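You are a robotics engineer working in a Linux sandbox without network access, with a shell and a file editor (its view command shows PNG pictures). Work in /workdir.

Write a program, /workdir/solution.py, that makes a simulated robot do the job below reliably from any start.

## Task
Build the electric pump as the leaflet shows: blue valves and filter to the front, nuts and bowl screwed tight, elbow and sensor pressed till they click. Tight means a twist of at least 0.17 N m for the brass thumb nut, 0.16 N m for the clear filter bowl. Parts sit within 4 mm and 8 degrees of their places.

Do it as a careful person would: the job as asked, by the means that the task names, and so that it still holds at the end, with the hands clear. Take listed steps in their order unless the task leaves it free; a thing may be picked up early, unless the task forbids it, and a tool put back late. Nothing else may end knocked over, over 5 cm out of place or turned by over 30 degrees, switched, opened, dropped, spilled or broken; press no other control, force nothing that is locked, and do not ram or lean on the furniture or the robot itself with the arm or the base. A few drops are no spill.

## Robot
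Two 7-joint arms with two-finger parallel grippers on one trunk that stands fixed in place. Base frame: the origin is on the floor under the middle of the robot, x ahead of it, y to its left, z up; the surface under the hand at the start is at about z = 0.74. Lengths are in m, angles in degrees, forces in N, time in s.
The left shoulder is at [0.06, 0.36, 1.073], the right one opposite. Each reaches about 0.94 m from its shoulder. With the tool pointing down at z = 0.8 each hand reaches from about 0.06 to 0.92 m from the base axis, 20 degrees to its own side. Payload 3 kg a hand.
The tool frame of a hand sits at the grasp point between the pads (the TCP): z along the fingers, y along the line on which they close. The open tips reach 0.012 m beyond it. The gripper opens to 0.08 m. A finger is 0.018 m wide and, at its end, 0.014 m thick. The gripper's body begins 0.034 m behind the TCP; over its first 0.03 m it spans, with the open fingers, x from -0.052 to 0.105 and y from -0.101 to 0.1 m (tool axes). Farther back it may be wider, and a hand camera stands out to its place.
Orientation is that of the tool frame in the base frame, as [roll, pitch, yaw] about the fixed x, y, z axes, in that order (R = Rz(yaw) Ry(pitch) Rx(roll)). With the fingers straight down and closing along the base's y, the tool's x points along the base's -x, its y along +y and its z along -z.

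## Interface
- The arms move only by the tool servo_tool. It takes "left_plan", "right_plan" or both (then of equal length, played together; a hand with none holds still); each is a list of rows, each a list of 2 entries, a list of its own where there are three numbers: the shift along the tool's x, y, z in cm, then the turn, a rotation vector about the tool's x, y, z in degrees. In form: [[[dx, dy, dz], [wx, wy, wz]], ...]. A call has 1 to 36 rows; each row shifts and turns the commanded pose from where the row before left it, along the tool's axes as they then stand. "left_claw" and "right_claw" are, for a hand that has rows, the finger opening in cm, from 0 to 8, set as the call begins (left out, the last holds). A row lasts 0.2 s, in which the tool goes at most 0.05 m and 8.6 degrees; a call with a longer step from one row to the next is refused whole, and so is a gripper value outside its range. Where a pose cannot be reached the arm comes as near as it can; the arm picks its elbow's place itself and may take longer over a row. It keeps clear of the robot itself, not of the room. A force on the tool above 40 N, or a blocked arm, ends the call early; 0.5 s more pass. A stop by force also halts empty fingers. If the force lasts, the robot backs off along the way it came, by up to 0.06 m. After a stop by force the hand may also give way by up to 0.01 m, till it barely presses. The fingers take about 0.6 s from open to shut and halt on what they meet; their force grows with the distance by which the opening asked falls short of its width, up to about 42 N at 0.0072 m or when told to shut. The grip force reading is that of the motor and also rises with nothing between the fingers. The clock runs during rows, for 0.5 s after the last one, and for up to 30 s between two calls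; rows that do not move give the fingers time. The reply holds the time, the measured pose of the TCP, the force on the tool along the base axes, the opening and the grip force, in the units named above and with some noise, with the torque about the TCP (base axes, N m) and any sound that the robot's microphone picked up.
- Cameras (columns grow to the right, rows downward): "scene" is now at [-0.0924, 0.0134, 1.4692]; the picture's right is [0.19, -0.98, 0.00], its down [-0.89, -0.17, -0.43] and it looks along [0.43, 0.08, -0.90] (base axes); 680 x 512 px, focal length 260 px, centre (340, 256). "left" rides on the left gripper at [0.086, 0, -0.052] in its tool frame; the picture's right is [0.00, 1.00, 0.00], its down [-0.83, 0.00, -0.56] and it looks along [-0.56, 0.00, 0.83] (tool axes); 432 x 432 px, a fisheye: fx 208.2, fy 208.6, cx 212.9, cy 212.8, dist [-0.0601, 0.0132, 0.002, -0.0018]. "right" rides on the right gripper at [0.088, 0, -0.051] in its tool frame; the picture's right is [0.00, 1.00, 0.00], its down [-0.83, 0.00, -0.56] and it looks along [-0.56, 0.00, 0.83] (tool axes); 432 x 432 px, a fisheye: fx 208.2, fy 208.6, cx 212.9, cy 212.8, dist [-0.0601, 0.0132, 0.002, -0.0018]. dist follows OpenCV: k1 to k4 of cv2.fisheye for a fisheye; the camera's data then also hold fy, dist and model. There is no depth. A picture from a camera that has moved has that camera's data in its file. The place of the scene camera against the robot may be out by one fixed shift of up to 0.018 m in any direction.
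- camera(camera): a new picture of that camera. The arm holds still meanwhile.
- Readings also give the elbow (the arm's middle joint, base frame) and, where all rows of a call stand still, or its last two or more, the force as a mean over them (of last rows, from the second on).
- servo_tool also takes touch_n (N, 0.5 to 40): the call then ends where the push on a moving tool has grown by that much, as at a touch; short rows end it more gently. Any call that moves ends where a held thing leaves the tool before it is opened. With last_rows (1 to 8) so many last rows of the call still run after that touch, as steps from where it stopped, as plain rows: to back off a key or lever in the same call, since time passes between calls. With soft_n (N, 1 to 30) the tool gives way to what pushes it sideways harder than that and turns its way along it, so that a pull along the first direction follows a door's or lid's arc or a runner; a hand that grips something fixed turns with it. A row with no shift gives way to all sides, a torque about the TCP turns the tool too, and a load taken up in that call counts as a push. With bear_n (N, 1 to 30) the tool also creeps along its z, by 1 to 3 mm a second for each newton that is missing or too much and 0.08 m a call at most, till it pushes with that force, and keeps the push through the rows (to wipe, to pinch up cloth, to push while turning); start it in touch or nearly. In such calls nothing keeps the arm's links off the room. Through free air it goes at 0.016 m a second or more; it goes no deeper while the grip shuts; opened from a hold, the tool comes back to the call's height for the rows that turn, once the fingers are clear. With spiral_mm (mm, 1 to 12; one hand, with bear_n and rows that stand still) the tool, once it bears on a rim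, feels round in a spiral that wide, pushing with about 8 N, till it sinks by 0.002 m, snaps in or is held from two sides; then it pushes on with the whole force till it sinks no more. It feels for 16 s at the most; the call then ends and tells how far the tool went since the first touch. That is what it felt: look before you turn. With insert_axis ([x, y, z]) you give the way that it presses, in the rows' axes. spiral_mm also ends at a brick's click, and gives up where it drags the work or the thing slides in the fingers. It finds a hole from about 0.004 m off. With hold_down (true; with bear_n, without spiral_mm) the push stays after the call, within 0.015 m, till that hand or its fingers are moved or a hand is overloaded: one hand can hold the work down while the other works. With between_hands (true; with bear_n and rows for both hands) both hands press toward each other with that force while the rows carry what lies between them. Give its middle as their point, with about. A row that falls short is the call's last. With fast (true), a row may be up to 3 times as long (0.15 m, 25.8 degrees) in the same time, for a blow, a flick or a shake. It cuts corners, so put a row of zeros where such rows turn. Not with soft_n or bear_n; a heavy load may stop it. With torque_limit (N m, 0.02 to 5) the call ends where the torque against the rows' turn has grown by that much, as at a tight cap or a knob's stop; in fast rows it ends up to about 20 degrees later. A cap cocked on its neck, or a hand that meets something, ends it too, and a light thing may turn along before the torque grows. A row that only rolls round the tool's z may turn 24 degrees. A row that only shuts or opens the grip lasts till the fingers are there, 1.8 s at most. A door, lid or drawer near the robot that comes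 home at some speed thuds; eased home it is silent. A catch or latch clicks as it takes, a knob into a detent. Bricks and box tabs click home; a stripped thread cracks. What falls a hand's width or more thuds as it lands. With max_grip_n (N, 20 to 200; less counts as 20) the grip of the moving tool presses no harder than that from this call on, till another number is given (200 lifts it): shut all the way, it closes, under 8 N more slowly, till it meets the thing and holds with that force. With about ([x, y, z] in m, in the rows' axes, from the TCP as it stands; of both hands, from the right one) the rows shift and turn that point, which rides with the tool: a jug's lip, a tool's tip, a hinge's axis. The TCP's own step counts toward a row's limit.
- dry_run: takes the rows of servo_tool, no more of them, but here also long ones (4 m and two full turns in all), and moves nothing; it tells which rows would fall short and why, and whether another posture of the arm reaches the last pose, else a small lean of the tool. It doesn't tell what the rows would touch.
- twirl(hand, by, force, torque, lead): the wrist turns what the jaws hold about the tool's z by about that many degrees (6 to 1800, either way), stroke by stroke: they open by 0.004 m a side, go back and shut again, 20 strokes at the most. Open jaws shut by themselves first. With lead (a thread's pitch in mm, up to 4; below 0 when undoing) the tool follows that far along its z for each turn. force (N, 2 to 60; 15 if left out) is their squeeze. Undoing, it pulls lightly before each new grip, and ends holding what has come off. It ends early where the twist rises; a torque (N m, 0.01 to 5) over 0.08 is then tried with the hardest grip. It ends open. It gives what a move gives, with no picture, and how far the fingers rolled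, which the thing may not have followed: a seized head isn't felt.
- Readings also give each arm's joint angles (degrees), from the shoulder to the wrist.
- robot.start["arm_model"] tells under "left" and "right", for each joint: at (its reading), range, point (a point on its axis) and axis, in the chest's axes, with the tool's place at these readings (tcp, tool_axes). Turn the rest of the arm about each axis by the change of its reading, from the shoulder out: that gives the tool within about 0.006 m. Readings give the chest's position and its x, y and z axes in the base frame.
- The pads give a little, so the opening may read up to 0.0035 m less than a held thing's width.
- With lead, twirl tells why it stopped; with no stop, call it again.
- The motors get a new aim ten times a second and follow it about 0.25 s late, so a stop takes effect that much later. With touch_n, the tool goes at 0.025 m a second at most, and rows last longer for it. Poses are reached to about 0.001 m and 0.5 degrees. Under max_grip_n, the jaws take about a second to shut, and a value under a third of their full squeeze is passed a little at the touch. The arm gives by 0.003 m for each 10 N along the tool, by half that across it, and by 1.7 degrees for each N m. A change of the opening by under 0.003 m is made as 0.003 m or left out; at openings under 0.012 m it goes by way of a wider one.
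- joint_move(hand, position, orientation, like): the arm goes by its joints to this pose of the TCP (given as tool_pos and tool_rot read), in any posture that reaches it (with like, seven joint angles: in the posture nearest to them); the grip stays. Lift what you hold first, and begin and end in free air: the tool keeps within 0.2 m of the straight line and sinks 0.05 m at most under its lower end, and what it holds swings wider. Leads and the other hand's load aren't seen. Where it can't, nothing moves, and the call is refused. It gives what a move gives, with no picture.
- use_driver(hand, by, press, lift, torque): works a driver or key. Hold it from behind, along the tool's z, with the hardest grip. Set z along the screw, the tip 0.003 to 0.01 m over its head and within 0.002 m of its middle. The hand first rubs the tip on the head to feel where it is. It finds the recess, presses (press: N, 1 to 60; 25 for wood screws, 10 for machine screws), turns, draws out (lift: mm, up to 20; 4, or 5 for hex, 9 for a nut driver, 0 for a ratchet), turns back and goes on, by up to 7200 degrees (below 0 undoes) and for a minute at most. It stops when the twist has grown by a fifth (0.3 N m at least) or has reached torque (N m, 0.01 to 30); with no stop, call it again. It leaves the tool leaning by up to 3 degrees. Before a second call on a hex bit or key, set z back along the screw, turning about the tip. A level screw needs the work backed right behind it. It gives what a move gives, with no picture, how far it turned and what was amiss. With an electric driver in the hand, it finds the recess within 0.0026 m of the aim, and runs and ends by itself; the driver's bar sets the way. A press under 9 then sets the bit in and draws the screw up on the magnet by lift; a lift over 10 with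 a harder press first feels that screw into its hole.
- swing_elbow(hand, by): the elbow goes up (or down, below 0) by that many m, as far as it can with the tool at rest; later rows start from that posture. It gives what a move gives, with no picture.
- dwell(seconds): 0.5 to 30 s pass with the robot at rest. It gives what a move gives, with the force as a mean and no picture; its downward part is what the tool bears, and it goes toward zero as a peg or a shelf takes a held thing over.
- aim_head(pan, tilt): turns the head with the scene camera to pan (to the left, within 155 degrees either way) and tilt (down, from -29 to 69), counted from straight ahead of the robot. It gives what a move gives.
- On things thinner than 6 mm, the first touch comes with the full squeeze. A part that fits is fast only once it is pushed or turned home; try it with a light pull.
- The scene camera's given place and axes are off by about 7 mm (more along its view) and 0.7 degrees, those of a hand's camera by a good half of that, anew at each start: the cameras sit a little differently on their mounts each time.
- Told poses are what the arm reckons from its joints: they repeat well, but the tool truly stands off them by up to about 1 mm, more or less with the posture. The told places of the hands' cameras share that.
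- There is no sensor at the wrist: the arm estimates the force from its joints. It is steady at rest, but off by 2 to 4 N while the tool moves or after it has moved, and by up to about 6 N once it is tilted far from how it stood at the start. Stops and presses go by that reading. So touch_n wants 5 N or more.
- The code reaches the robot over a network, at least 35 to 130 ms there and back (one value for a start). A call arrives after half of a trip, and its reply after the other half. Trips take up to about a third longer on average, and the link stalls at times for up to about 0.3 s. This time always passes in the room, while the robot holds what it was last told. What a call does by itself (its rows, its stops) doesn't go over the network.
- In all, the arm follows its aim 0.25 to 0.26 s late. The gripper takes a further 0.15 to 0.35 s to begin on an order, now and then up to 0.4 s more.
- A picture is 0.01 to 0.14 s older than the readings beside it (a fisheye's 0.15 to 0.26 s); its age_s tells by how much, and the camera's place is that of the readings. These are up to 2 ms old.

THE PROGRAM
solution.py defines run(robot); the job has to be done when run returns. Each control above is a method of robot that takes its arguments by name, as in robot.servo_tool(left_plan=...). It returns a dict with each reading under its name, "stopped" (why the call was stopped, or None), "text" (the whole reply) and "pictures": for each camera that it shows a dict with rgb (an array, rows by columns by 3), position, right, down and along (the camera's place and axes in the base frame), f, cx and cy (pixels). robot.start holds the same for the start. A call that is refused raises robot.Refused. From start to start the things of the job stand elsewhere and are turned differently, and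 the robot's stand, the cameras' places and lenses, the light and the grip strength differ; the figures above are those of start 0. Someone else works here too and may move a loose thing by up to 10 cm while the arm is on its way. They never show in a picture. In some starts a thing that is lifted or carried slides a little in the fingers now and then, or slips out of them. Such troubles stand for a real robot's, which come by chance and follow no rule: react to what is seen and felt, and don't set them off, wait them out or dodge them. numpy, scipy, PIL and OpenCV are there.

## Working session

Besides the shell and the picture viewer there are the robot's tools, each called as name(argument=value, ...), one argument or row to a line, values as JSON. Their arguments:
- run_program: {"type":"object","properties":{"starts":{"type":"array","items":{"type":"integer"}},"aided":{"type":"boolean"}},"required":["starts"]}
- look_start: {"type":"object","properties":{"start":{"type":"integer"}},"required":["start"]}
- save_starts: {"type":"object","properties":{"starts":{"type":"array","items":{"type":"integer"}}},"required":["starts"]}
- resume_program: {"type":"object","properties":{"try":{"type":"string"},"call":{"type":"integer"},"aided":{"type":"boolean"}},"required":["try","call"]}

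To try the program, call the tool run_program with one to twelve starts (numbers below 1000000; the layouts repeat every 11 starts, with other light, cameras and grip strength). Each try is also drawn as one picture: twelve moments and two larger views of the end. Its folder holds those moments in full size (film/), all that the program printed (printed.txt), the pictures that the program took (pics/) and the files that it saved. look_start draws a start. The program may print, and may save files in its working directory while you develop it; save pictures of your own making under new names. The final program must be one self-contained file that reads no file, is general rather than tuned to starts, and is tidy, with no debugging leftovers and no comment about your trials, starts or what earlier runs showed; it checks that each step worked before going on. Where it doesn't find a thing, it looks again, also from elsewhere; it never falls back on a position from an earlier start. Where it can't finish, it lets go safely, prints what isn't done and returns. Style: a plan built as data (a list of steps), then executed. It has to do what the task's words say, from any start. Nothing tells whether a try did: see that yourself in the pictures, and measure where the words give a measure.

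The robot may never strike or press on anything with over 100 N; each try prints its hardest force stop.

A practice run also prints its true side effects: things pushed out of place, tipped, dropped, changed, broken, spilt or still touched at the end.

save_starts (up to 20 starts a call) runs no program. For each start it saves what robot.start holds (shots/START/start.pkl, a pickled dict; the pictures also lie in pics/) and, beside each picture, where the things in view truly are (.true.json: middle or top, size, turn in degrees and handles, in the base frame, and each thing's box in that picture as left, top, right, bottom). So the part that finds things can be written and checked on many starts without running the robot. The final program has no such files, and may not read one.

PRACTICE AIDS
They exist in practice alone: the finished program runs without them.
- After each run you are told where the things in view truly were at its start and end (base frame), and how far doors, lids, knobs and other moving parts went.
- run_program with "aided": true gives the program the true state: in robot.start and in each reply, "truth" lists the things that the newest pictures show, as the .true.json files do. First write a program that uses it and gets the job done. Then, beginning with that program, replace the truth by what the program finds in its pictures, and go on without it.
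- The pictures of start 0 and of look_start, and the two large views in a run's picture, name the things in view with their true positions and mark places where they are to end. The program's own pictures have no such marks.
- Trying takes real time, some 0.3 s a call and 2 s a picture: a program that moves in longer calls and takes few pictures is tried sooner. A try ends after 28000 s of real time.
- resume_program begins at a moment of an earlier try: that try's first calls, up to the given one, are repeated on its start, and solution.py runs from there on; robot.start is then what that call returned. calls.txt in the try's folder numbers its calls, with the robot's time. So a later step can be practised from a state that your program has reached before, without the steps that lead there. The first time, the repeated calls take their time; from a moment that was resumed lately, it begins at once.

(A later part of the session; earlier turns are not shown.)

run_program(
  starts=[440,441,442,443,444,445,446,447,448,449,450],
  aided=true,
)

```text
start 440: the program ran to its end; ended at 1480 s after 495 calls; force stops 0; side effects: none; picture: runs/024_start440/film.png
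truly, at the start (base frame, m): brass drive hub middle [0.642, 0.124, 0.748], turned -164.0 degrees; steel bearing middle [0.321, 0.017, 0.745], turned 134.0 degrees; grey drive housing middle [0.379, 0.153, 0.75], turned 95.0 degrees; black diaphragm middle [0.609, -0.03, 0.758], turned -90.0 degrees; orange piston middle [0.699, -0.171, 0.747], turned -136.0 degrees; orange piston middle [0.546, -0.106, 0.755], turned -2.0 degrees; cream valve plate middle [0.403, 0.329, 0.749], turned 86.0 degrees; blue inlet valve middle [0.387, 0.033, 0.755], turned -26.0 degrees; blue inlet valve middle [0.379, -0.1, 0.758], turned -90.0 degrees; red outlet valve middle [0.379, -0.045, 0.758], turned -90.0 degrees; red outlet valve middle [0.379, -0.155, 0.758], turned -90.0 degrees; black pump head middle [0.43, 0.481, 0.756], turned 70.0 degrees; gauze filter middle [0.584, -0.125, 0.766], turned -90.0 degrees; brass thumb nut middle [0.439, -0.125, 0.755], turned -90.0 degrees; brass thumb nut middle [0.504, -0.125, 0.755], turned -90.0 degrees; clear filter bowl middle [0.557, -0.181, 0.766], turned -16.0 degrees
truly, at the end (base frame, m): grey drive housing middle [0.495, 0.16, 0.851], turned 90.0 degrees; black diaphragm middle [0.495, 0.16, 0.863], turned -90.0 degrees; cream valve plate middle [0.493, 0.159, 0.875], turned -90.0 degrees; black pump head middle [0.486, 0.16, 0.9], turned -90.0 degrees; gauze filter middle [0.445, 0.16, 0.92], turned -149.0 degrees; brass thumb nut middle [0.494, 0.202, 0.911], turned 155.0 degrees; brass thumb nut middle [0.494, 0.118, 0.911], turned 152.0 degrees; clear filter bowl middle [0.445, 0.16, 0.926], turned -67.0 degrees; white hose elbow middle [0.534, 0.15, 0.918], turned -92.0 degrees; green pressure sensor middle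 [0.493, 0.16, 0.918], turned 88.0 degrees
The pump is built.

start 441: the program ran to its end; ended at 1499 s after 471 calls; force stops 2, the hardest at 40 N; side effects: none; picture: runs/024_start441/film.png
truly, at the start (base frame, m): brass drive hub middle [0.586, 0.16, 0.748], turned 25.0 degrees; steel bearing middle [0.85, 0.168, 0.745], turned 16.0 degrees; grey drive housing middle [0.571, 0.257, 0.75], turned 33.0 degrees; black diaphragm middle [0.847, 0.014, 0.758], turned -90.0 degrees; orange piston middle [0.609, -0.231, 0.747], turned 99.0 degrees; orange piston middle [0.592, -0.149, 0.755], turned -127.0 degrees; cream valve plate middle [0.674, 0.391, 0.749], turned -99.0 degrees; blue inlet valve middle [0.617, 0.053, 0.758], turned -90.0 degrees; blue inlet valve middle [0.617, -0.057, 0.758], turned -90.0 degrees; red outlet valve middle [0.617, -0.002, 0.758], turned -90.0 degrees; red outlet valve middle [0.617, -0.112, 0.758], turned -90.0 degrees; black pump head middle [0.625, 0.609, 0.756], turned 151.0 degrees; gauze filter middle [0.822, -0.081, 0.766], turned -90.0 degrees; brass thumb nut middle [0.677, -0.082, 0.755], turned -90.0 degrees; brass thumb nut middle [0.742, -0.082, 0.755], turned -90.0 degrees; clear filter bowl middle [0.86, -0.156, 0.766], turned 158.0 degrees
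truly, at the end (base frame, m): grey drive housing middle [0.694, 0.211, 0.851], turned 90.0 degrees; black diaphragm middle [0.694, 0.21, 0.863], turned -90.0 degrees; cream valve plate middle [0.694, 0.211, 0.875], turned -90.0 degrees; red outlet valve middle [0.618, -0.113, 0.758], turned -91.0 degrees; black pump head middle [0.688, 0.209, 0.9], turned -90.0 degrees; gauze filter middle [0.647, 0.209, 0.92], turned 13.0 degrees; brass thumb nut middle [0.694, 0.252, 0.911], turned 105.0 degrees; brass thumb nut middle [0.694, 0.168, 0.911], turned 152.0 degrees; clear filter bowl middle [0.647, 0.209, 0.926], turned -95.0 degrees; white hose elbow middle [0.736, 0.199, 0.918], turned -91.0 degrees; green pressure sensor middle [0.695, 0.209, 0.918], turned 89.0 degrees
The pump is built.

start 442: the program ran to its end; ended at 2867 s after 738 calls; force stops 1, the hardest at 40 N; side effects: none; picture: runs/024_start442/film.png
truly, at the start (base frame, m): brass drive hub middle [0.682, 0.057, 0.748], turned 71.0 degrees; steel bearing middle [0.837, 0.069, 0.745], turned 149.0 degrees; grey drive housing middle [0.607, 0.136, 0.75], turned -107.0 degrees; black diaphragm middle [0.888, -0.056, 0.758], turned -87.0 degrees; orange piston middle [0.634, -0.333, 0.747], turned 139.0 degrees; orange piston middle [0.77, -0.038, 0.755], turned 137.0 degrees; cream valve plate middle [0.647, 0.285, 0.749], turned 20.0 degrees; black pump head middle [0.66, 0.429, 0.756], turned 57.0 degrees; gauze filter middle [0.869, -0.152, 0.766], turned -87.0 degrees; brass thumb nut middle [0.724, -0.161, 0.755], turned -87.0 degrees; brass thumb nut middle [0.789, -0.157, 0.755], turned -87.0 degrees; clear filter bowl middle [0.897, -0.216, 0.766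], turned -87.0 degrees; white hose elbow middle [0.728, -0.236, 0.769], turned -87.0 degrees; green pressure sensor middle [0.793, -0.222, 0.762], turned -87.0 degrees; chrome spout middle [0.68, -0.47, 0.758], turned -90.0 degrees
truly, at the end (base frame, m): grey drive housing middle [0.743, 0.111, 0.851], turned -90.0 degrees; cream valve plate middle [0.743, 0.111, 0.875], turned -90.0 degrees; black pump head middle [0.737, 0.111, 0.9], turned -90.0 degrees; brass thumb nut middle [0.744, 0.152, 0.911], turned 108.0 degrees; brass thumb nut middle [0.744, 0.068, 0.911], turned 147.0 degrees; clear filter bowl middle [0.696, 0.111, 0.926], turned 141.0 degrees; white hose elbow middle [0.785, 0.1, 0.918], turned -90.0 degrees; green pressure sensor middle [0.744, 0.111, 0.918], turned 90.0 degrees
bearing on the hub: the fingers met something on their way to the bearing
bearing on the hub: the bearing lies otherwise than it seemed
bearing on the hub: the fingers met something on their way to the bearing
bearing on the hub: the fingers met something on their way to the bearing
bearing on the hub: the fingers met something on their way to the bearing
bearing on the hub: the fingers met something on their way to the bearing
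bearing on the hub: the fingers met something on their way to the bearing
bearing on the hub: the fingers met something on their way to the bearing
bearing on the hub: the fingers met something on their way to the bearing
bearing on the hub: the bearing lies otherwise than it seemed
bearing on the hub: the fingers met something on their way to the bearing
bearing on the hub: the fingers met something on their way to the bearing
bearing on the hub: the fingers met something on their way to the bearing
bearing on the hub: the fingers met something on their way to the bearing
bearing on the hub: the fingers met something on their way to the bearing
bearing on the hub: the fingers met something on their way to the bearing
bearing on the hub: the bearing lies otherwise than it seemed
bearing on the hub: the bearing is no longer there
diaphragm on the housing: the diaphragm did not stay in its seat
right piston: the piston is no longer there
elbow in the rear port: the elbow lies otherwise than it seemed
The pump is built.

start 443: the program ran to its end; ended at 983 s after 408 calls; force stops 0; side effects: none; picture: runs/024_start443/film.png
truly, at the start (base frame, m): brass drive hub middle [0.657, -0.327, 0.748], turned 139.0 degrees; steel bearing middle [0.902, -0.246, 0.745], turned 93.0 degrees; grey drive housing middle [0.61, 0.256, 0.75], turned -158.0 degrees; black diaphragm middle [0.809, -0.08, 0.758], turned -90.0 degrees; orange piston middle [0.863, -0.197, 0.749], turned 28.0 degrees; orange piston middle [0.803, 0.073, 0.747], turned 99.0 degrees; cream valve plate middle [0.582, 0.089, 0.749], turned 154.0 degrees; blue inlet valve middle [0.579, -0.04, 0.758], turned -90.0 degrees; blue inlet valve middle [0.553, -0.139, 0.755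], turned -104.0 degrees; red outlet valve middle [0.579, -0.095, 0.758], turned -90.0 degrees; red outlet valve middle [0.579, -0.205, 0.758], turned -90.0 degrees; black pump head middle [0.641, 0.535, 0.756], turned -16.0 degrees; gauze filter middle [0.784, -0.175, 0.766], turned -90.0 degrees; brass thumb nut middle [0.639, -0.175, 0.755], turned -90.0 degrees; brass thumb nut middle [0.704, -0.175, 0.755], turned -90.0 degrees; clear filter bowl middle [0.809, -0.24, 0.766], turned -90.0 degrees
truly, at the end (base frame, m): grey drive housing middle [0.695, 0.111, 0.851], turned -90.0 degrees; black diaphragm middle [0.695, 0.111, 0.863], turned -90.0 degrees; orange piston middle [0.695, 0.094, 0.869], turned 116.0 degrees; cream valve plate middle [0.695, 0.111, 0.875], turned -90.0 degrees; blue inlet valve middle [0.682, 0.127, 0.886], turned -70.0 degrees; blue inlet valve middle [0.845, 0.215, 0.75], turned -7.0 degrees; red outlet valve middle [0.706, 0.128, 0.886], turned 178.0 degrees; red outlet valve middle [0.707, 0.096, 0.886], turned 174.0 degrees; black pump head middle [0.641, 0.535, 0.756], turned -16.0 degrees; gauze filter middle [0.784, -0.175, 0.766], turned -90.0 degrees; brass thumb nut middle [0.639, -0.175, 0.755], turned -90.0 degrees; brass thumb nut middle [0.704, -0.175, 0.755], turned -90.0 degrees; clear filter bowl middle [0.673, -0.086, 0.766], turned -30.0 degrees; white hose elbow middle [0.639, -0.25, 0.769], turned -90.0 degrees; green pressure sensor middle [0.704, -0.24, 0.762], turned -90.0 degrees
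left piston: the piston lies otherwise than it seemed
left piston: the piston lies otherwise than it seemed
left piston: the piston lies otherwise than it seemed
right piston: the piston lies otherwise than it seemed
left blue valve: the blue valve lies otherwise than it seemed
right blue valve: the blue valve slipped out of the fingers
Stopped: no blue valve is to be found.  Not done: right blue valve; pump head, filter socket to the front; left thumb nut; right thumb nut; filter in its socket; bowl over the filter; elbow in the rear port; sensor in the middle port.

start 444: the program ran to its end; ended at 1384 s after 489 calls; force stops 0; side effects: none; picture: runs/024_start444/film.png
truly, at the start (base frame, m): brass drive hub middle [0.845, -0.149, 0.748], turned 114.0 degrees; steel bearing middle [0.551, 0.152, 0.745], turned -22.0 degrees; grey drive housing middle [0.591, 0.45, 0.75], turned 138.0 degrees; black diaphragm middle [0.759, -0.03, 0.758], turned -90.0 degrees; orange piston middle [0.607, -0.045, 0.755], turned -34.0 degrees; orange piston middle [0.482, 0.085, 0.747], turned 170.0 degrees; cream valve plate middle [0.619, 0.29, 0.749], turned -74.0 degrees; blue inlet valve middle [0.545, 0.015, 0.757], turned 24.0 degrees; blue inlet valve middle [0.529, -0.1, 0.758], turned -90.0 degrees; red outlet valve middle [0.529, -0.045, 0.758], turned -90.0 degrees; red outlet valve middle [0.529, -0.155, 0.758], turned -90.0 degrees; black pump head middle [0.609, 0.602, 0.756], turned 12.0 degrees; gauze filter middle [0.734, -0.125, 0.766], turned -90.0 degrees; brass thumb nut middle [0.589, -0.125, 0.755], turned -90.0 degrees; brass thumb nut middle [0.654, -0.125, 0.755], turned -90.0 degrees; clear filter bowl middle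 [0.759, -0.19, 0.766], turned -90.0 degrees
truly, at the end (base frame, m): grey drive housing middle [0.644, 0.16, 0.851], turned 90.0 degrees; black diaphragm middle [0.644, 0.16, 0.863], turned -90.0 degrees; cream valve plate middle [0.644, 0.16, 0.875], turned -89.0 degrees; black pump head middle [0.636, 0.161, 0.9], turned -90.0 degrees; gauze filter middle [0.595, 0.16, 0.92], turned -114.0 degrees; brass thumb nut middle [0.644, 0.118, 0.911], turned 170.0 degrees; brass thumb nut middle [0.644, 0.202, 0.911], turned 155.0 degrees; clear filter bowl middle [0.595, 0.161, 0.926], turned -16.0 degrees; white hose elbow middle [0.684, 0.15, 0.918], turned -90.0 degrees; green pressure sensor middle [0.643, 0.161, 0.918], turned 88.0 degrees
right thumb nut: the thumb nut slipped out of the fingers
bowl over the filter: the bowl slipped out of the fingers
The pump is built.

start 445: the program ran to its end; ended at 1492 s after 484 calls; force stops 1, the hardest at 40 N; side effects: none; picture: runs/024_start445/film.png
truly, at the start (base frame, m): brass drive hub middle [0.597, -0.302, 0.754], turned 171.0 degrees; steel bearing middle [0.761, -0.017, 0.752], turned -113.0 degrees; grey drive housing middle [0.668, 0.322, 0.75], turned -69.0 degrees; black diaphragm middle [0.84, -0.093, 0.758], turned -88.0 degrees; orange piston middle [0.792, 0.091, 0.747], turned -79.0 degrees; orange piston middle [0.533, -0.085, 0.747], turned 67.0 degrees; cream valve plate middle [0.576, 0.106, 0.749], turned 136.0 degrees; blue inlet valve middle [0.609, -0.061, 0.758], turned -88.0 degrees; blue inlet valve middle [0.613, -0.17, 0.758], turned -88.0 degrees; red outlet valve middle [0.611, -0.116, 0.758], turned -88.0 degrees; red outlet valve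 middle [0.614, -0.225, 0.758], turned -88.0 degrees; black pump head middle [0.621, 0.551, 0.756], turned 47.0 degrees; gauze filter middle [0.818, -0.189, 0.766], turned -88.0 degrees; brass thumb nut middle [0.673, -0.194, 0.755], turned -88.0 degrees; brass thumb nut middle [0.74, -0.21, 0.755], turned -103.0 degrees; clear filter bowl middle [0.845, -0.253, 0.766], turned -88.0 degrees
truly, at the end (base frame, m): grey drive housing middle [0.694, 0.111, 0.851], turned -90.0 degrees; black diaphragm middle [0.694, 0.109, 0.863], turned -89.0 degrees; cream valve plate middle [0.694, 0.11, 0.875], turned -90.0 degrees; black pump head middle [0.688, 0.109, 0.9], turned -90.0 degrees; gauze filter middle [0.647, 0.109, 0.92], turned -168.0 degrees; brass thumb nut middle [0.694, 0.152, 0.911], turned 96.0 degrees; brass thumb nut middle [0.694, 0.068, 0.911], turned 119.0 degrees; clear filter bowl middle [0.647, 0.109, 0.926], turned -11.0 degrees; white hose elbow middle [0.736, 0.099, 0.918], turned -90.0 degrees; green pressure sensor middle [0.695, 0.109, 0.918], turned 90.0 degrees
valve plate, blue rings to the front: the fingers met something on their way to the valve plate
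valve plate, blue rings to the front: the valve plate is no longer there
The pump is built.

start 446: the program ran to its end; ended at 1378 s after 450 calls; force stops 0; side effects: none; picture: runs/024_start446/film.png
truly, at the start (base frame, m): brass drive hub middle [0.445, 0.089, 0.748], turned -145.0 degrees; steel bearing middle [0.796, -0.093, 0.745], turned -13.0 degrees; grey drive housing middle [0.486, 0.277, 0.75], turned -107.0 degrees; black diaphragm middle [0.709, -0.03, 0.758], turned -90.0 degrees; orange piston middle [0.415, -0.006, 0.747], turned -176.0 degrees; orange piston middle [0.587, -0.303, 0.747], turned -161.0 degrees; cream valve plate middle [0.606, 0.344, 0.749], turned -89.0 degrees; blue inlet valve middle [0.479, 0.01, 0.758], turned -90.0 degrees; blue inlet valve middle [0.479, -0.1, 0.758], turned -90.0 degrees; red outlet valve middle [0.461, -0.029, 0.755], turned 43.0 degrees; red outlet valve middle [0.479, -0.155, 0.758], turned -90.0 degrees; black pump head middle [0.533, 0.528, 0.756], turned 15.0 degrees; gauze filter middle [0.711, -0.117, 0.766], turned -25.0 degrees; brass thumb nut middle [0.539, -0.125, 0.755], turned -90.0 degrees; brass thumb nut middle [0.604, -0.125, 0.755], turned -90.0 degrees; clear filter bowl middle [0.709, -0.19, 0.766], turned -90.0 degrees
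truly, at the end (base frame, m): grey drive housing middle [0.594, 0.161, 0.851], turned -90.0 degrees; cream valve plate middle [0.594, 0.16, 0.875], turned -90.0 degrees; black pump head middle [0.588, 0.159, 0.9], turned -90.0 degrees; gauze filter middle [0.546, 0.16, 0.92], turned -50.0 degrees; brass thumb nut middle [0.594, 0.118, 0.911], turned 152.0 degrees; brass thumb nut middle [0.594, 0.202, 0.911], turned 152.0 degrees; clear filter bowl middle [0.547, 0.159, 0.926], turned -46.0 degrees; white hose elbow middle [0.636, 0.149, 0.918], turned -91.0 degrees; green pressure sensor middle [0.595, 0.159, 0.918], turned 92.0 degrees
The pump is built.

start 447: the program ran to its end; ended at 1464 s after 465 calls; force stops 1, the hardest at 40 N; side effects: none; picture: runs/024_start447/film.png
truly, at the start (base frame, m): brass drive hub middle [0.5, 0.29, 0.748], turned 127.0 degrees; steel bearing middle [0.368, 0.223, 0.745], turned -115.0 degrees; grey drive housing middle [0.347, 0.33, 0.75], turned -104.0 degrees; black diaphragm middle [0.601, -0.022, 0.758], turned -83.0 degrees; orange piston middle [0.592, 0.168, 0.747], turned 127.0 degrees; orange piston middle [0.453, -0.025, 0.755], turned 152.0 degrees; cream valve plate middle [0.465, 0.394, 0.749], turned -107.0 degrees; blue inlet valve middle [0.368, -0.009, 0.758], turned -83.0 degrees; blue inlet valve middle [0.381, -0.118, 0.758], turned -83.0 degrees; red outlet valve middle [0.374, -0.063, 0.758], turned -83.0 degrees; red outlet valve middle [0.385, -0.155, 0.757], turned 114.0 degrees; black pump head middle [0.419, 0.575, 0.756], turned -6.0 degrees; gauze filter middle [0.587, -0.119, 0.766], turned -83.0 degrees; brass thumb nut middle [0.452, -0.125, 0.755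], turned 137.0 degrees; brass thumb nut middle [0.508, -0.129, 0.755], turned -83.0 degrees; clear filter bowl middle [0.62, -0.181, 0.766], turned -83.0 degrees
truly, at the end (base frame, m): grey drive housing middle [0.494, 0.159, 0.851], turned -90.0 degrees; cream valve plate middle [0.494, 0.159, 0.875], turned -90.0 degrees; black pump head middle [0.488, 0.161, 0.9], turned -90.0 degrees; gauze filter middle [0.446, 0.161, 0.92], turned 36.0 degrees; brass thumb nut middle [0.494, 0.118, 0.911], turned -24.0 degrees; brass thumb nut middle [0.494, 0.202, 0.911], turned 162.0 degrees; clear filter bowl middle [0.447, 0.161, 0.926], turned -56.0 degrees; white hose elbow middle [0.535, 0.15, 0.918], turned -90.0 degrees; green pressure sensor middle [0.495, 0.161, 0.918], turned 90.0 degrees
The pump is built.

start 448: the program ran to its end; ended at 1090 s after 716 calls; force stops 0; side effects: none; picture: runs/024_start448/film.png
truly, at the start (base frame, m): brass drive hub middle [0.528, 0.146, 0.748], turned 28.0 degrees; steel bearing middle [0.266, 0.063, 0.745], turned 116.0 degrees; grey drive housing middle [0.315, 0.224, 0.75], turned -28.0 degrees; black diaphragm middle [0.559, 0.02, 0.758], turned -90.0 degrees; orange piston middle [0.652, -0.004, 0.747], turned -6.0 degrees; orange piston middle [0.36, 0.117, 0.747], turned 97.0 degrees; cream valve plate middle [0.329, 0.354, 0.749], turned -124.0 degrees; blue inlet valve middle [0.329, 0.06, 0.758], turned -90.0 degrees; blue inlet valve middle [0.329, -0.05, 0.758], turned -90.0 degrees; red outlet valve middle [0.32, 0.028, 0.755], turned -179.0 degrees; red outlet valve middle [0.329, -0.105, 0.758], turned -90.0 degrees; black pump head middle [0.38, 0.56, 0.756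], turned -166.0 degrees; gauze filter middle [0.534, -0.075, 0.766], turned -90.0 degrees; brass thumb nut middle [0.389, -0.075, 0.755], turned -90.0 degrees; brass thumb nut middle [0.454, -0.075, 0.755], turned -90.0 degrees; clear filter bowl middle [0.559, -0.14, 0.766], turned -90.0 degrees
truly, at the end (base frame, m): grey drive housing middle [0.443, 0.211, 0.851], turned 90.0 degrees; black diaphragm middle [0.443, 0.211, 0.863], turned -90.0 degrees; cream valve plate middle [0.443, 0.211, 0.875], turned -90.0 degrees; blue inlet valve middle [0.329, 0.06, 0.758], turned -90.0 degrees; blue inlet valve middle [0.329, -0.05, 0.758], turned -90.0 degrees; red outlet valve middle [0.432, 0.226, 0.886], turned 127.0 degrees; red outlet valve middle [0.455, 0.226, 0.886], turned -174.0 degrees; black pump head middle [0.38, 0.56, 0.756], turned -166.0 degrees; gauze filter middle [0.534, -0.075, 0.766], turned -90.0 degrees; brass thumb nut middle [0.389, -0.075, 0.755], turned -90.0 degrees; brass thumb nut middle [0.454, -0.075, 0.755], turned -90.0 degrees; clear filter bowl middle [0.559, -0.14, 0.766], turned -90.0 degrees; white hose elbow middle [0.375, -0.159, 0.757], turned -5.0 degrees; green pressure sensor middle [0.454, -0.14, 0.762], turned -90.0 degrees; large draining board middle [0.449, -0.04, 0.751], turned -90.0 degrees; electric pump leaflet middle [0.596, 0.489, 0.873], turned -89.0 degrees
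right red valve: the red valve lies otherwise than it seemed
right red valve: the hand did not arrive: the arm fell short
right red valve: the hand did not arrive: the arm fell short
right red valve: the hand did not arrive: the arm fell short
right red valve: the hand did not arrive: the arm fell short
right red valve: the hand did not arrive: the arm fell short
right red valve: the hand did not arrive: the arm fell short
right red valve: the hand did not arrive: the arm fell short
right red valve: the hand did not arrive: the arm fell short
right red valve: the hand did not arrive: the arm fell short
right red valve: the hand did not arrive: the arm fell short
right red valve: the hand did not arrive: the arm fell short
right red valve: the hand did not arrive: the arm fell short
right red valve: the hand did not arrive: the arm fell short
right red valve: the hand did not arrive: the arm fell short
right red valve: the hand did not arrive: the arm fell short
right red valve: the hand did not arrive: the arm fell short
right red valve: the hand did not arrive: the arm fell short
right red valve: the hand did not arrive: the arm fell short
right red valve: the hand did not arrive: the arm fell short
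right red valve: the hand did not arrive: the arm fell short
right red valve: the hand did not arrive: the arm fell short
right red valve: the hand did not arrive: the arm fell short
right red valve: the hand did not arrive: the arm fell short
right red valve: the hand did not arrive: the arm fell short
right red valve: the hand did not arrive: the arm fell short
right red valve: the hand did not arrive: the arm fell short
right red valve: the hand did not arrive: the arm fell short
right red valve: the hand did not arrive: the arm fell short
right red valve: the hand did not arrive: the arm fell short
right red valve: the hand did not arrive: the arm fell short
right red valve: the hand did not arrive: the arm fell short
right red valve: the hand did not arrive: the arm fell short
right red valve: the hand did not arrive: the arm fell short
right red valve: the hand did not arrive: the arm fell short
right red valve: the hand did not arrive: the arm fell short
Stopped: too many setbacks.  Not done: right red valve; left blue valve; right blue valve; pump head, filter socket to the front; left thumb nut; right thumb nut; filter in its socket; bowl over the filter; elbow in the rear port; sensor in the middle port.

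start 449: the program ran to its end; ended at 1505 s after 511 calls; force stops 1, the hardest at 40 N; side effects: none; picture: runs/024_start449/film.png
truly, at the start (base frame, m): brass drive hub middle [0.611, -0.366, 0.748], turned 145.0 degrees; steel bearing middle [0.891, -0.139, 0.745], turned -169.0 degrees; grey drive housing middle [0.593, 0.34, 0.75], turned 42.0 degrees; black diaphragm middle [0.804, -0.074, 0.758], turned -90.0 degrees; orange piston middle [0.596, 0.183, 0.747], turned 38.0 degrees; orange piston middle [0.552, -0.339, 0.747], turned -93.0 degrees; cream valve plate middle [0.828, 0.088, 0.749], turned 172.0 degrees; blue inlet valve middle [0.56, -0.048, 0.757], turned 56.0 degrees; blue inlet valve middle [0.574, -0.146, 0.758], turned -90.0 degrees; red outlet valve middle [0.574, -0.091, 0.758], turned -90.0 degrees; red outlet valve middle [0.585, -0.224, 0.755], turned -25.0 degrees; black pump head middle [0.595, 0.484, 0.756], turned 86.0 degrees; gauze filter middle [0.779, -0.17, 0.766], turned -90.0 degrees; brass thumb nut middle [0.634, -0.171, 0.755], turned -90.0 degrees; brass thumb nut middle [0.699, -0.17, 0.755], turned -90.0 degrees; clear filter bowl middle [0.813, -0.223, 0.766], turned 111.0 degrees
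truly, at the end (base frame, m): grey drive housing middle [0.694, 0.111, 0.851], turned 89.0 degrees; black diaphragm middle [0.695, 0.11, 0.863], turned -90.0 degrees; cream valve plate middle [0.694, 0.111, 0.875], turned -90.0 degrees; black pump head middle [0.686, 0.11, 0.9], turned -90.0 degrees; gauze filter middle [0.645, 0.11, 0.92], turned 173.0 degrees; brass thumb nut middle [0.694, 0.152, 0.911], turned 105.0 degrees; brass thumb nut middle [0.694, 0.068, 0.911], turned -176.0 degrees; clear filter bowl middle [0.645, 0.11, 0.926], turned -175.0 degrees; white hose elbow middle [0.734, 0.099, 0.918], turned -91.0 degrees; green pressure sensor middle [0.693, 0.11, 0.918], turned -92.0 degrees
diaphragm on the housing: the fingers missed the diaphragm
diaphragm on the housing: the diaphragm slipped out of the fingers
The pump is built.

start 450: the program ran to its end; ended at 1457 s after 478 calls; force stops 0; side effects: none; picture: runs/024_start450/film.png
truly, at the start (base frame, m): brass drive hub middle [0.317, -0.227, 0.748], turned -152.0 degrees; steel bearing middle [0.531, 0.01, 0.753], turned 106.0 degrees; grey drive housing middle [0.359, 0.169, 0.75], turned -74.0 degrees; black diaphragm middle [0.624, -0.035, 0.758], turned -91.0 degrees; orange piston middle [0.625, 0.123, 0.747], turned -10.0 degrees; orange piston middle [0.709, -0.07, 0.747], turned 114.0 degrees; cream valve plate middle [0.335, 0.319, 0.749], turned 81.0 degrees; blue inlet valve middle [0.395, 0.007, 0.758], turned -91.0 degrees; blue inlet valve middle [0.394, -0.103, 0.758], turned -91.0 degrees; red outlet valve middle [0.394, -0.048, 0.758], turned -91.0 degrees; red outlet valve middle [0.393, -0.158, 0.758], turned -91.0 degrees; black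 pump head middle [0.392, 0.465, 0.756], turned -168.0 degrees; gauze filter middle [0.591, -0.145, 0.766], turned 160.0 degrees; brass thumb nut middle [0.445, -0.143, 0.755], turned 96.0 degrees; brass thumb nut middle [0.519, -0.129, 0.755], turned -91.0 degrees; clear filter bowl middle [0.623, -0.195, 0.766], turned -91.0 degrees
truly, at the end (base frame, m): grey drive housing middle [0.494, 0.159, 0.851], turned -89.0 degrees; cream valve plate middle [0.493, 0.159, 0.875], turned -90.0 degrees; black pump head middle [0.487, 0.16, 0.9], turned -91.0 degrees; gauze filter middle [0.445, 0.161, 0.92], turned -77.0 degrees; brass thumb nut middle [0.494, 0.118, 0.911], turned -44.0 degrees; brass thumb nut middle [0.494, 0.202, 0.911], turned 155.0 degrees; clear filter bowl middle [0.446, 0.161, 0.926], turned -51.0 degrees; white hose elbow middle [0.534, 0.149, 0.918], turned -95.0 degrees; green pressure sensor middle [0.494, 0.16, 0.918], turned 92.0 degrees
right red valve: the red valve slipped out of the fingers
right thumb nut: the thumb nut slipped out of the fingers
The pump is built.
```

```bash
cd /workdir; awk '/== left red/{f=1} /== pump head/{f=0} f' runs/024_start441/log.txt | cut -c1-150 | head -50; grep -n "LOST\|FOUND\|survey" -A0 runs/024_start441/log.txt | cut -c1-150 | head; sed -n 1,6p runs/024_start441/log.txt | cut -c1-150
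```

```text
189 467s == left red valve cpu 109
189 467s take red valve [ 213. -126.] left c4 0 0 (-16, 12, 36.7)
193 479s   saw red valve 0.84 moved 1 e[ 1.8 -0.6 -0.1] tilt 0/0
200 494s   held w10.6 before e[ 1.  -1.  -1.4] tilt 0/0 after e[ 1.  -1.  -1.4] tilt 0/0
203 498s     servo  z 904.9 w 10.6 [-0.4 -0.3  0.8] TOUCH  
204 501s     servo {'bear_n': 10, 'spiral_mm': 4} z 899.4 w 10.6 [-0.3 -0.1  1.1] it sank and bears again, or is held from two sides  
204 501s   in -0.9
209 506s   inspect 0.67 [1.2 0.5 0. ] -90 e[ 1.3 -0.6  0.1] tilt 0/0
209 506s == right red valve cpu 115
209 506s take red valve [ 323. -124.] left c4 0 0 (16, 12, 36.7)
213 514s   saw red valve 0.80 moved 1 e[ 0.7 -1.  -0.1] tilt 0/0
217 521s     servo  z 772.5 w 10.8 [-1.3  0.5  4.5] the force on the tool passed its limit at 40 N (the readings are from after the   
220 528s   held w12.7 before e[ -0.1 -33.3  24.4] tilt 0/0 after e[ -0.1 -33.3  24.4] tilt 0/0
223 534s     servo  z 896.9 w 12.7 [-0.5  0.   0.9] TOUCH  
223 534s   in -3.8
228 539s   inspect 0.44 [2.  1.4 0. ] -89 e[  2.1 -31.7   0.1] tilt 0/0
234 547s == left blue valve cpu 119
234 547s take blue valve [ 267. -125.] left c4 0 0 (-16, -12, 36.7)
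238 558s   saw blue valve 0.69 moved 1 e[ 1.9 -1.2 -0.1] tilt 0/0
245 571s   held w10.1 before e[ 2.1 -1.   3.2] tilt 0/10 after e[ 2.1 -1.   3.2] tilt 0/10
248 575s     servo  z 908.8 w 10.1 [-0.3 -0.4 -0.5] TOUCH  
249 583s     servo {'bear_n': 10, 'spiral_mm': 4} z 904.7 w 10.1 [1.1 0.9 1.4] it sank and bears again, or is held from two sides  
250 584s     servo  z 904.7 w 10.1 [0.2 1.1 1.2] TOUCH  
251 591s     servo {'bear_n': 10, 'spiral_mm': 4} z 904.0 w 9.8 [-2.4  0.1  1.3] it sank and bears again, or is held from two sides  
251 591s   in 3.1
256 596s   inspect 0.73 [-0.5  1.2  0. ] -91 e[-0.3  1.1  0.1] tilt 0/0
256 596s == right blue valve cpu 125
256 596s take blue valve [ 157. -125.] left c5 0 0 (16, -12, 36.7)
260 605s   saw blue valve 0.75 moved 1 e[ 1.4 -1.  -0.1] tilt 0/0
264 612s     servo  z 771.8 w 10.8 [-1.2 -1.5  2. ] the force on the tool passed its limit at 40 N (the readings are from after the   
267 618s   held w12.0 before e[1.7 0.3 4.5] tilt 0/3 after e[ 2.1 -0.5  1.4] tilt 4/3
270 622s     servo  z 906.9 w 12.0 [-1.3  1.   0.5] TOUCH  
271 628s     servo {'bear_n': 10, 'spiral_mm': 4} z 898.8 w 12.0 [-1.7 -1.   1.3] it sank and bears again, or is held from two sides  
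271 628s   in -4.3
276 633s   inspect 0.69 [-1.6  1.7  0. ] -90 e[ 0.5 -0.4  0.1] tilt 0/0
1:32 54s survey pump [695.1 209.8 841.1] -90.0 missing [] cpu 39
32 54s survey pump [695.1 209.8 841.1] -90.0 missing [] cpu 39
32 54s == hub on the shaft cpu 39
32 54s take hub [  50. -109.] left c3 0 0 (0, 0, 0)
37 94s   saw hub 0.81 moved 1 e[ 1.2 -0.5  0.4] tilt 0/0
44 108s   held w19.9 before e[ 1.7 -0.7 -0.6] tilt 0/0 after e[ 1.7 -0.7 -0.6] tilt 0/0
47 114s     servo  z 859.2 w 19.9 [-0.7 -2.2 -0.2] TOUCH  
```

```bash
cd /workdir; awk '/== right red/{f=1} f' runs/024_start448/log.txt | cut -c1-190 | head -48
```

```text
196 440s == right red valve cpu 96
196 440s take red valve [ 181. -125.] right c4 10 10 (16, 12, 36.7)
201 453s   saw red valve 0.70 moved 3 e[ 1.6 -1.3 -0.4] tilt 101/101
201 453s !! right red valve: the red valve lies otherwise than it seemed
201 453s take red valve [ 183. -122.] right c30 21 21 to [   4. -108.]
205 460s   saw red valve 0.69 moved 0 e[ 1.8 -1.3 -0.4] tilt 101/101
212 475s   held w13.5 before e[ 0.7 -0.3 -1.6] tilt 101/101 after e[ 0.7 -0.3 -1.6] tilt 101/101
215 481s     servo  z 755.6 w 13.5 [0.6 0.9 1.3] TOUCH  
217 485s take red valve [   5. -115.] right c17 11 90 (-16, -12, 36.7)
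221 496s   saw red valve 0.59 moved 1 e[-0.4 -0.6 -0.4] tilt 101/101
229 514s   held w10.4 before e[ 0.6 -0.4 -0.3] tilt 0/1 after e[ 0.6 -0.4 -0.3] tilt 0/1
232 518s     servo  z 901.0 w 10.4 [-1.6  2.8 -0.6] TOUCH  
233 521s     servo {'bear_n': 10, 'spiral_mm': 4} z 895.9 w 10.4 [-2.1  2.3 -0.6] it sank and bears again, or is held from two sides  
233 521s   in 1.4
238 528s   inspect 0.67 [1.2 0.1 0. ] -91 e[ 1.  -0.2 -1. ] tilt 0/0
238 528s take red valve [-16. -12.] right c4 0 0 (16, 12, 36.7)
239 531s     servo  z 965.6 w 16.4 [-1.2  2.7 -2.2]    REACH row 2 (row 2: the arm would meet the other arm; short by 0.022 m and 6
240 532s     servo  z 965.6 w 16.4 [-1.3  2.6 -1.9]    REACH row 1 (row 1: the arm would meet the other arm; short by 0.004 m and 0
241 533s     servo  z 965.6 w 16.4 [-1.1  2.7 -1.9]    REACH row 2 (row 2: the arm would meet the other arm; short by 0.022 m and 6
242 534s     servo  z 965.6 w 16.4 [-1.2  2.5 -2. ]    REACH row 1 (row 1: the arm would meet the other arm; short by 0.004 m and 0
243 536s     servo  z 965.6 w 30.4 [-1.2  2.7 -2. ]    REACH row 2 (row 2: the arm would meet the other arm; short by 0.003 m and 6
244 536s     servo  z 965.6 w 30.4 [-1.2  2.5 -2. ]    REACH row 1 (row 1: the arm would meet the other arm; short by 0.004 m and 0
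245 538s     servo  z 966.2 w 30.4 [-1.2  1.9 -1. ]    REACH row 3 (row 3: the arm would meet the other arm; short by 0.003 m and 5
246 539s     servo  z 966.2 w 30.4 [-1.4  2.1 -0.6]    REACH row 1 (row 1: the arm would meet the other arm; short by 0.004 m and 0
247 540s     servo  z 966.2 w 30.4 [-1.   2.  -0.6]    REACH row 2 (row 2: the arm would meet the other arm; short by 0.002 m and 6
248 541s     servo  z 966.2 w 30.4 [-1.1  2.1 -0.4]    REACH row 1 (row 1: the arm would meet the other arm; short by 0.004 m and 0
249 542s     servo  z 966.2 w 30.4 [-1.1  2.2 -0.6]    REACH row 2 (row 2: the arm would meet the other arm; short by 0.002 m and 6
250 543s     servo  z 966.2 w 30.4 [-1.2  2.1 -0.5]    REACH row 1 (row 1: the arm would meet the other arm; short by 0.004 m and 0
251 544s     servo  z 966.2 w 30.4 [-1.3  2.  -0.8]    REACH row 2 (row 2: the arm would meet the other arm; short by 0.003 m and 6
252 545s     servo  z 966.2 w 30.4 [-1.1  2.1 -0.4]    REACH row 1 (row 1: the arm would meet the other arm; short by 0.004 m and 0
252 545s !! right red valve: the hand did not arrive: the arm fell short
252 545s take red valve [-16. -12.] right c4 0 0 (16, 12, 36.7)
253 548s     servo  z 966.2 w 30.4 [-1.3  2.1 -0.6]    REACH row 2 (row 2: the arm would meet the other arm; short by 0.004 m and 6
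254 548s     servo  z 966.2 w 30.4 [-1.2  2.  -0.7]    REACH row 1 (row 1: the arm would meet the other arm; short by 0.004 m and 0
255 550s     servo  z 966.2 w 30.4 [-1.4  1.8 -0.7]    REACH row 2 (row 2: the arm would meet the other arm; short by 0.003 m and 6
256 550s     servo  z 966.2 w 30.4 [-1.3  2.  -0.6]    REACH row 1 (row 1: the arm would meet the other arm; short by 0.004 m and 0
257 552s     servo  z 966.2 w 30.4 [-1.2  2.2 -0.7]    REACH row 2 (row 2: the arm would meet the other arm; short by 0.005 m and 6
258 552s     servo  z 966.2 w 30.4 [-1.3  2.1 -0.5]    REACH row 1 (row 1: the arm would meet the other arm; short by 0.004 m and 0
259 554s     servo  z 966.2 w 30.4 [-1.3  1.9 -0.7]    REACH row 2 (row 2: the arm would meet the other arm; short by 0.005 m and 6
260 554s     servo  z 966.2 w 30.4 [-1.3  2.1 -0.6]    REACH row 1 (row 1: the arm would meet the other arm; short by 0.004 m and 0
261 556s     servo  z 966.2 w 30.4 [-1.   2.  -0.6]    REACH row 2 (row 2: the arm would meet the other arm; short by 0.022 m and 6
262 556s     servo  z 966.2 w 30.4 [-1.1  2.  -0.7]    REACH row 1 (row 1: the arm would meet the other arm; short by 0.004 m and 0
263 558s     servo  z 966.2 w 30.4 [-1.3  2.1 -0.6]    REACH row 2 (row 2: the arm would meet the other arm; short by 0.022 m and 6
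264 558s     servo  z 966.2 w 30.4 [-1.1  2.2 -0.7]    REACH row 1 (row 1: the arm would meet the other arm; short by 0.004 m and 0
265 560s     servo  z 966.2 w 30.4 [-1.5  2.  -0.5]    REACH row 2 (row 2: the arm would meet the other arm; short by 0.004 m and 6
266 560s     servo  z 966.2 w 30.4 [-1.1  2.1 -0.7]    REACH row 1 (row 1: the arm would meet the other arm; short by 0.004 m and 0
266 560s !! right red valve: the hand did not arrive: the arm fell short
266 560s take red valve [-16. -12.] left c4 0 0 (16, 12, 36.7)
```

```bash
cd /workdir; wc -l src/*.py; nproc
```

```text
   253 src/a_geometry.py
   156 src/b_models.py
   267 src/c_vision.py
   181 src/c_vision2.py
   121 src/d_room.py
   181 src/e_arm.py
   196 src/f_grasp.py
   155 src/g_bench.py
   209 src/h_plan.py
   563 src/i_job.py
  2282 total
2
```

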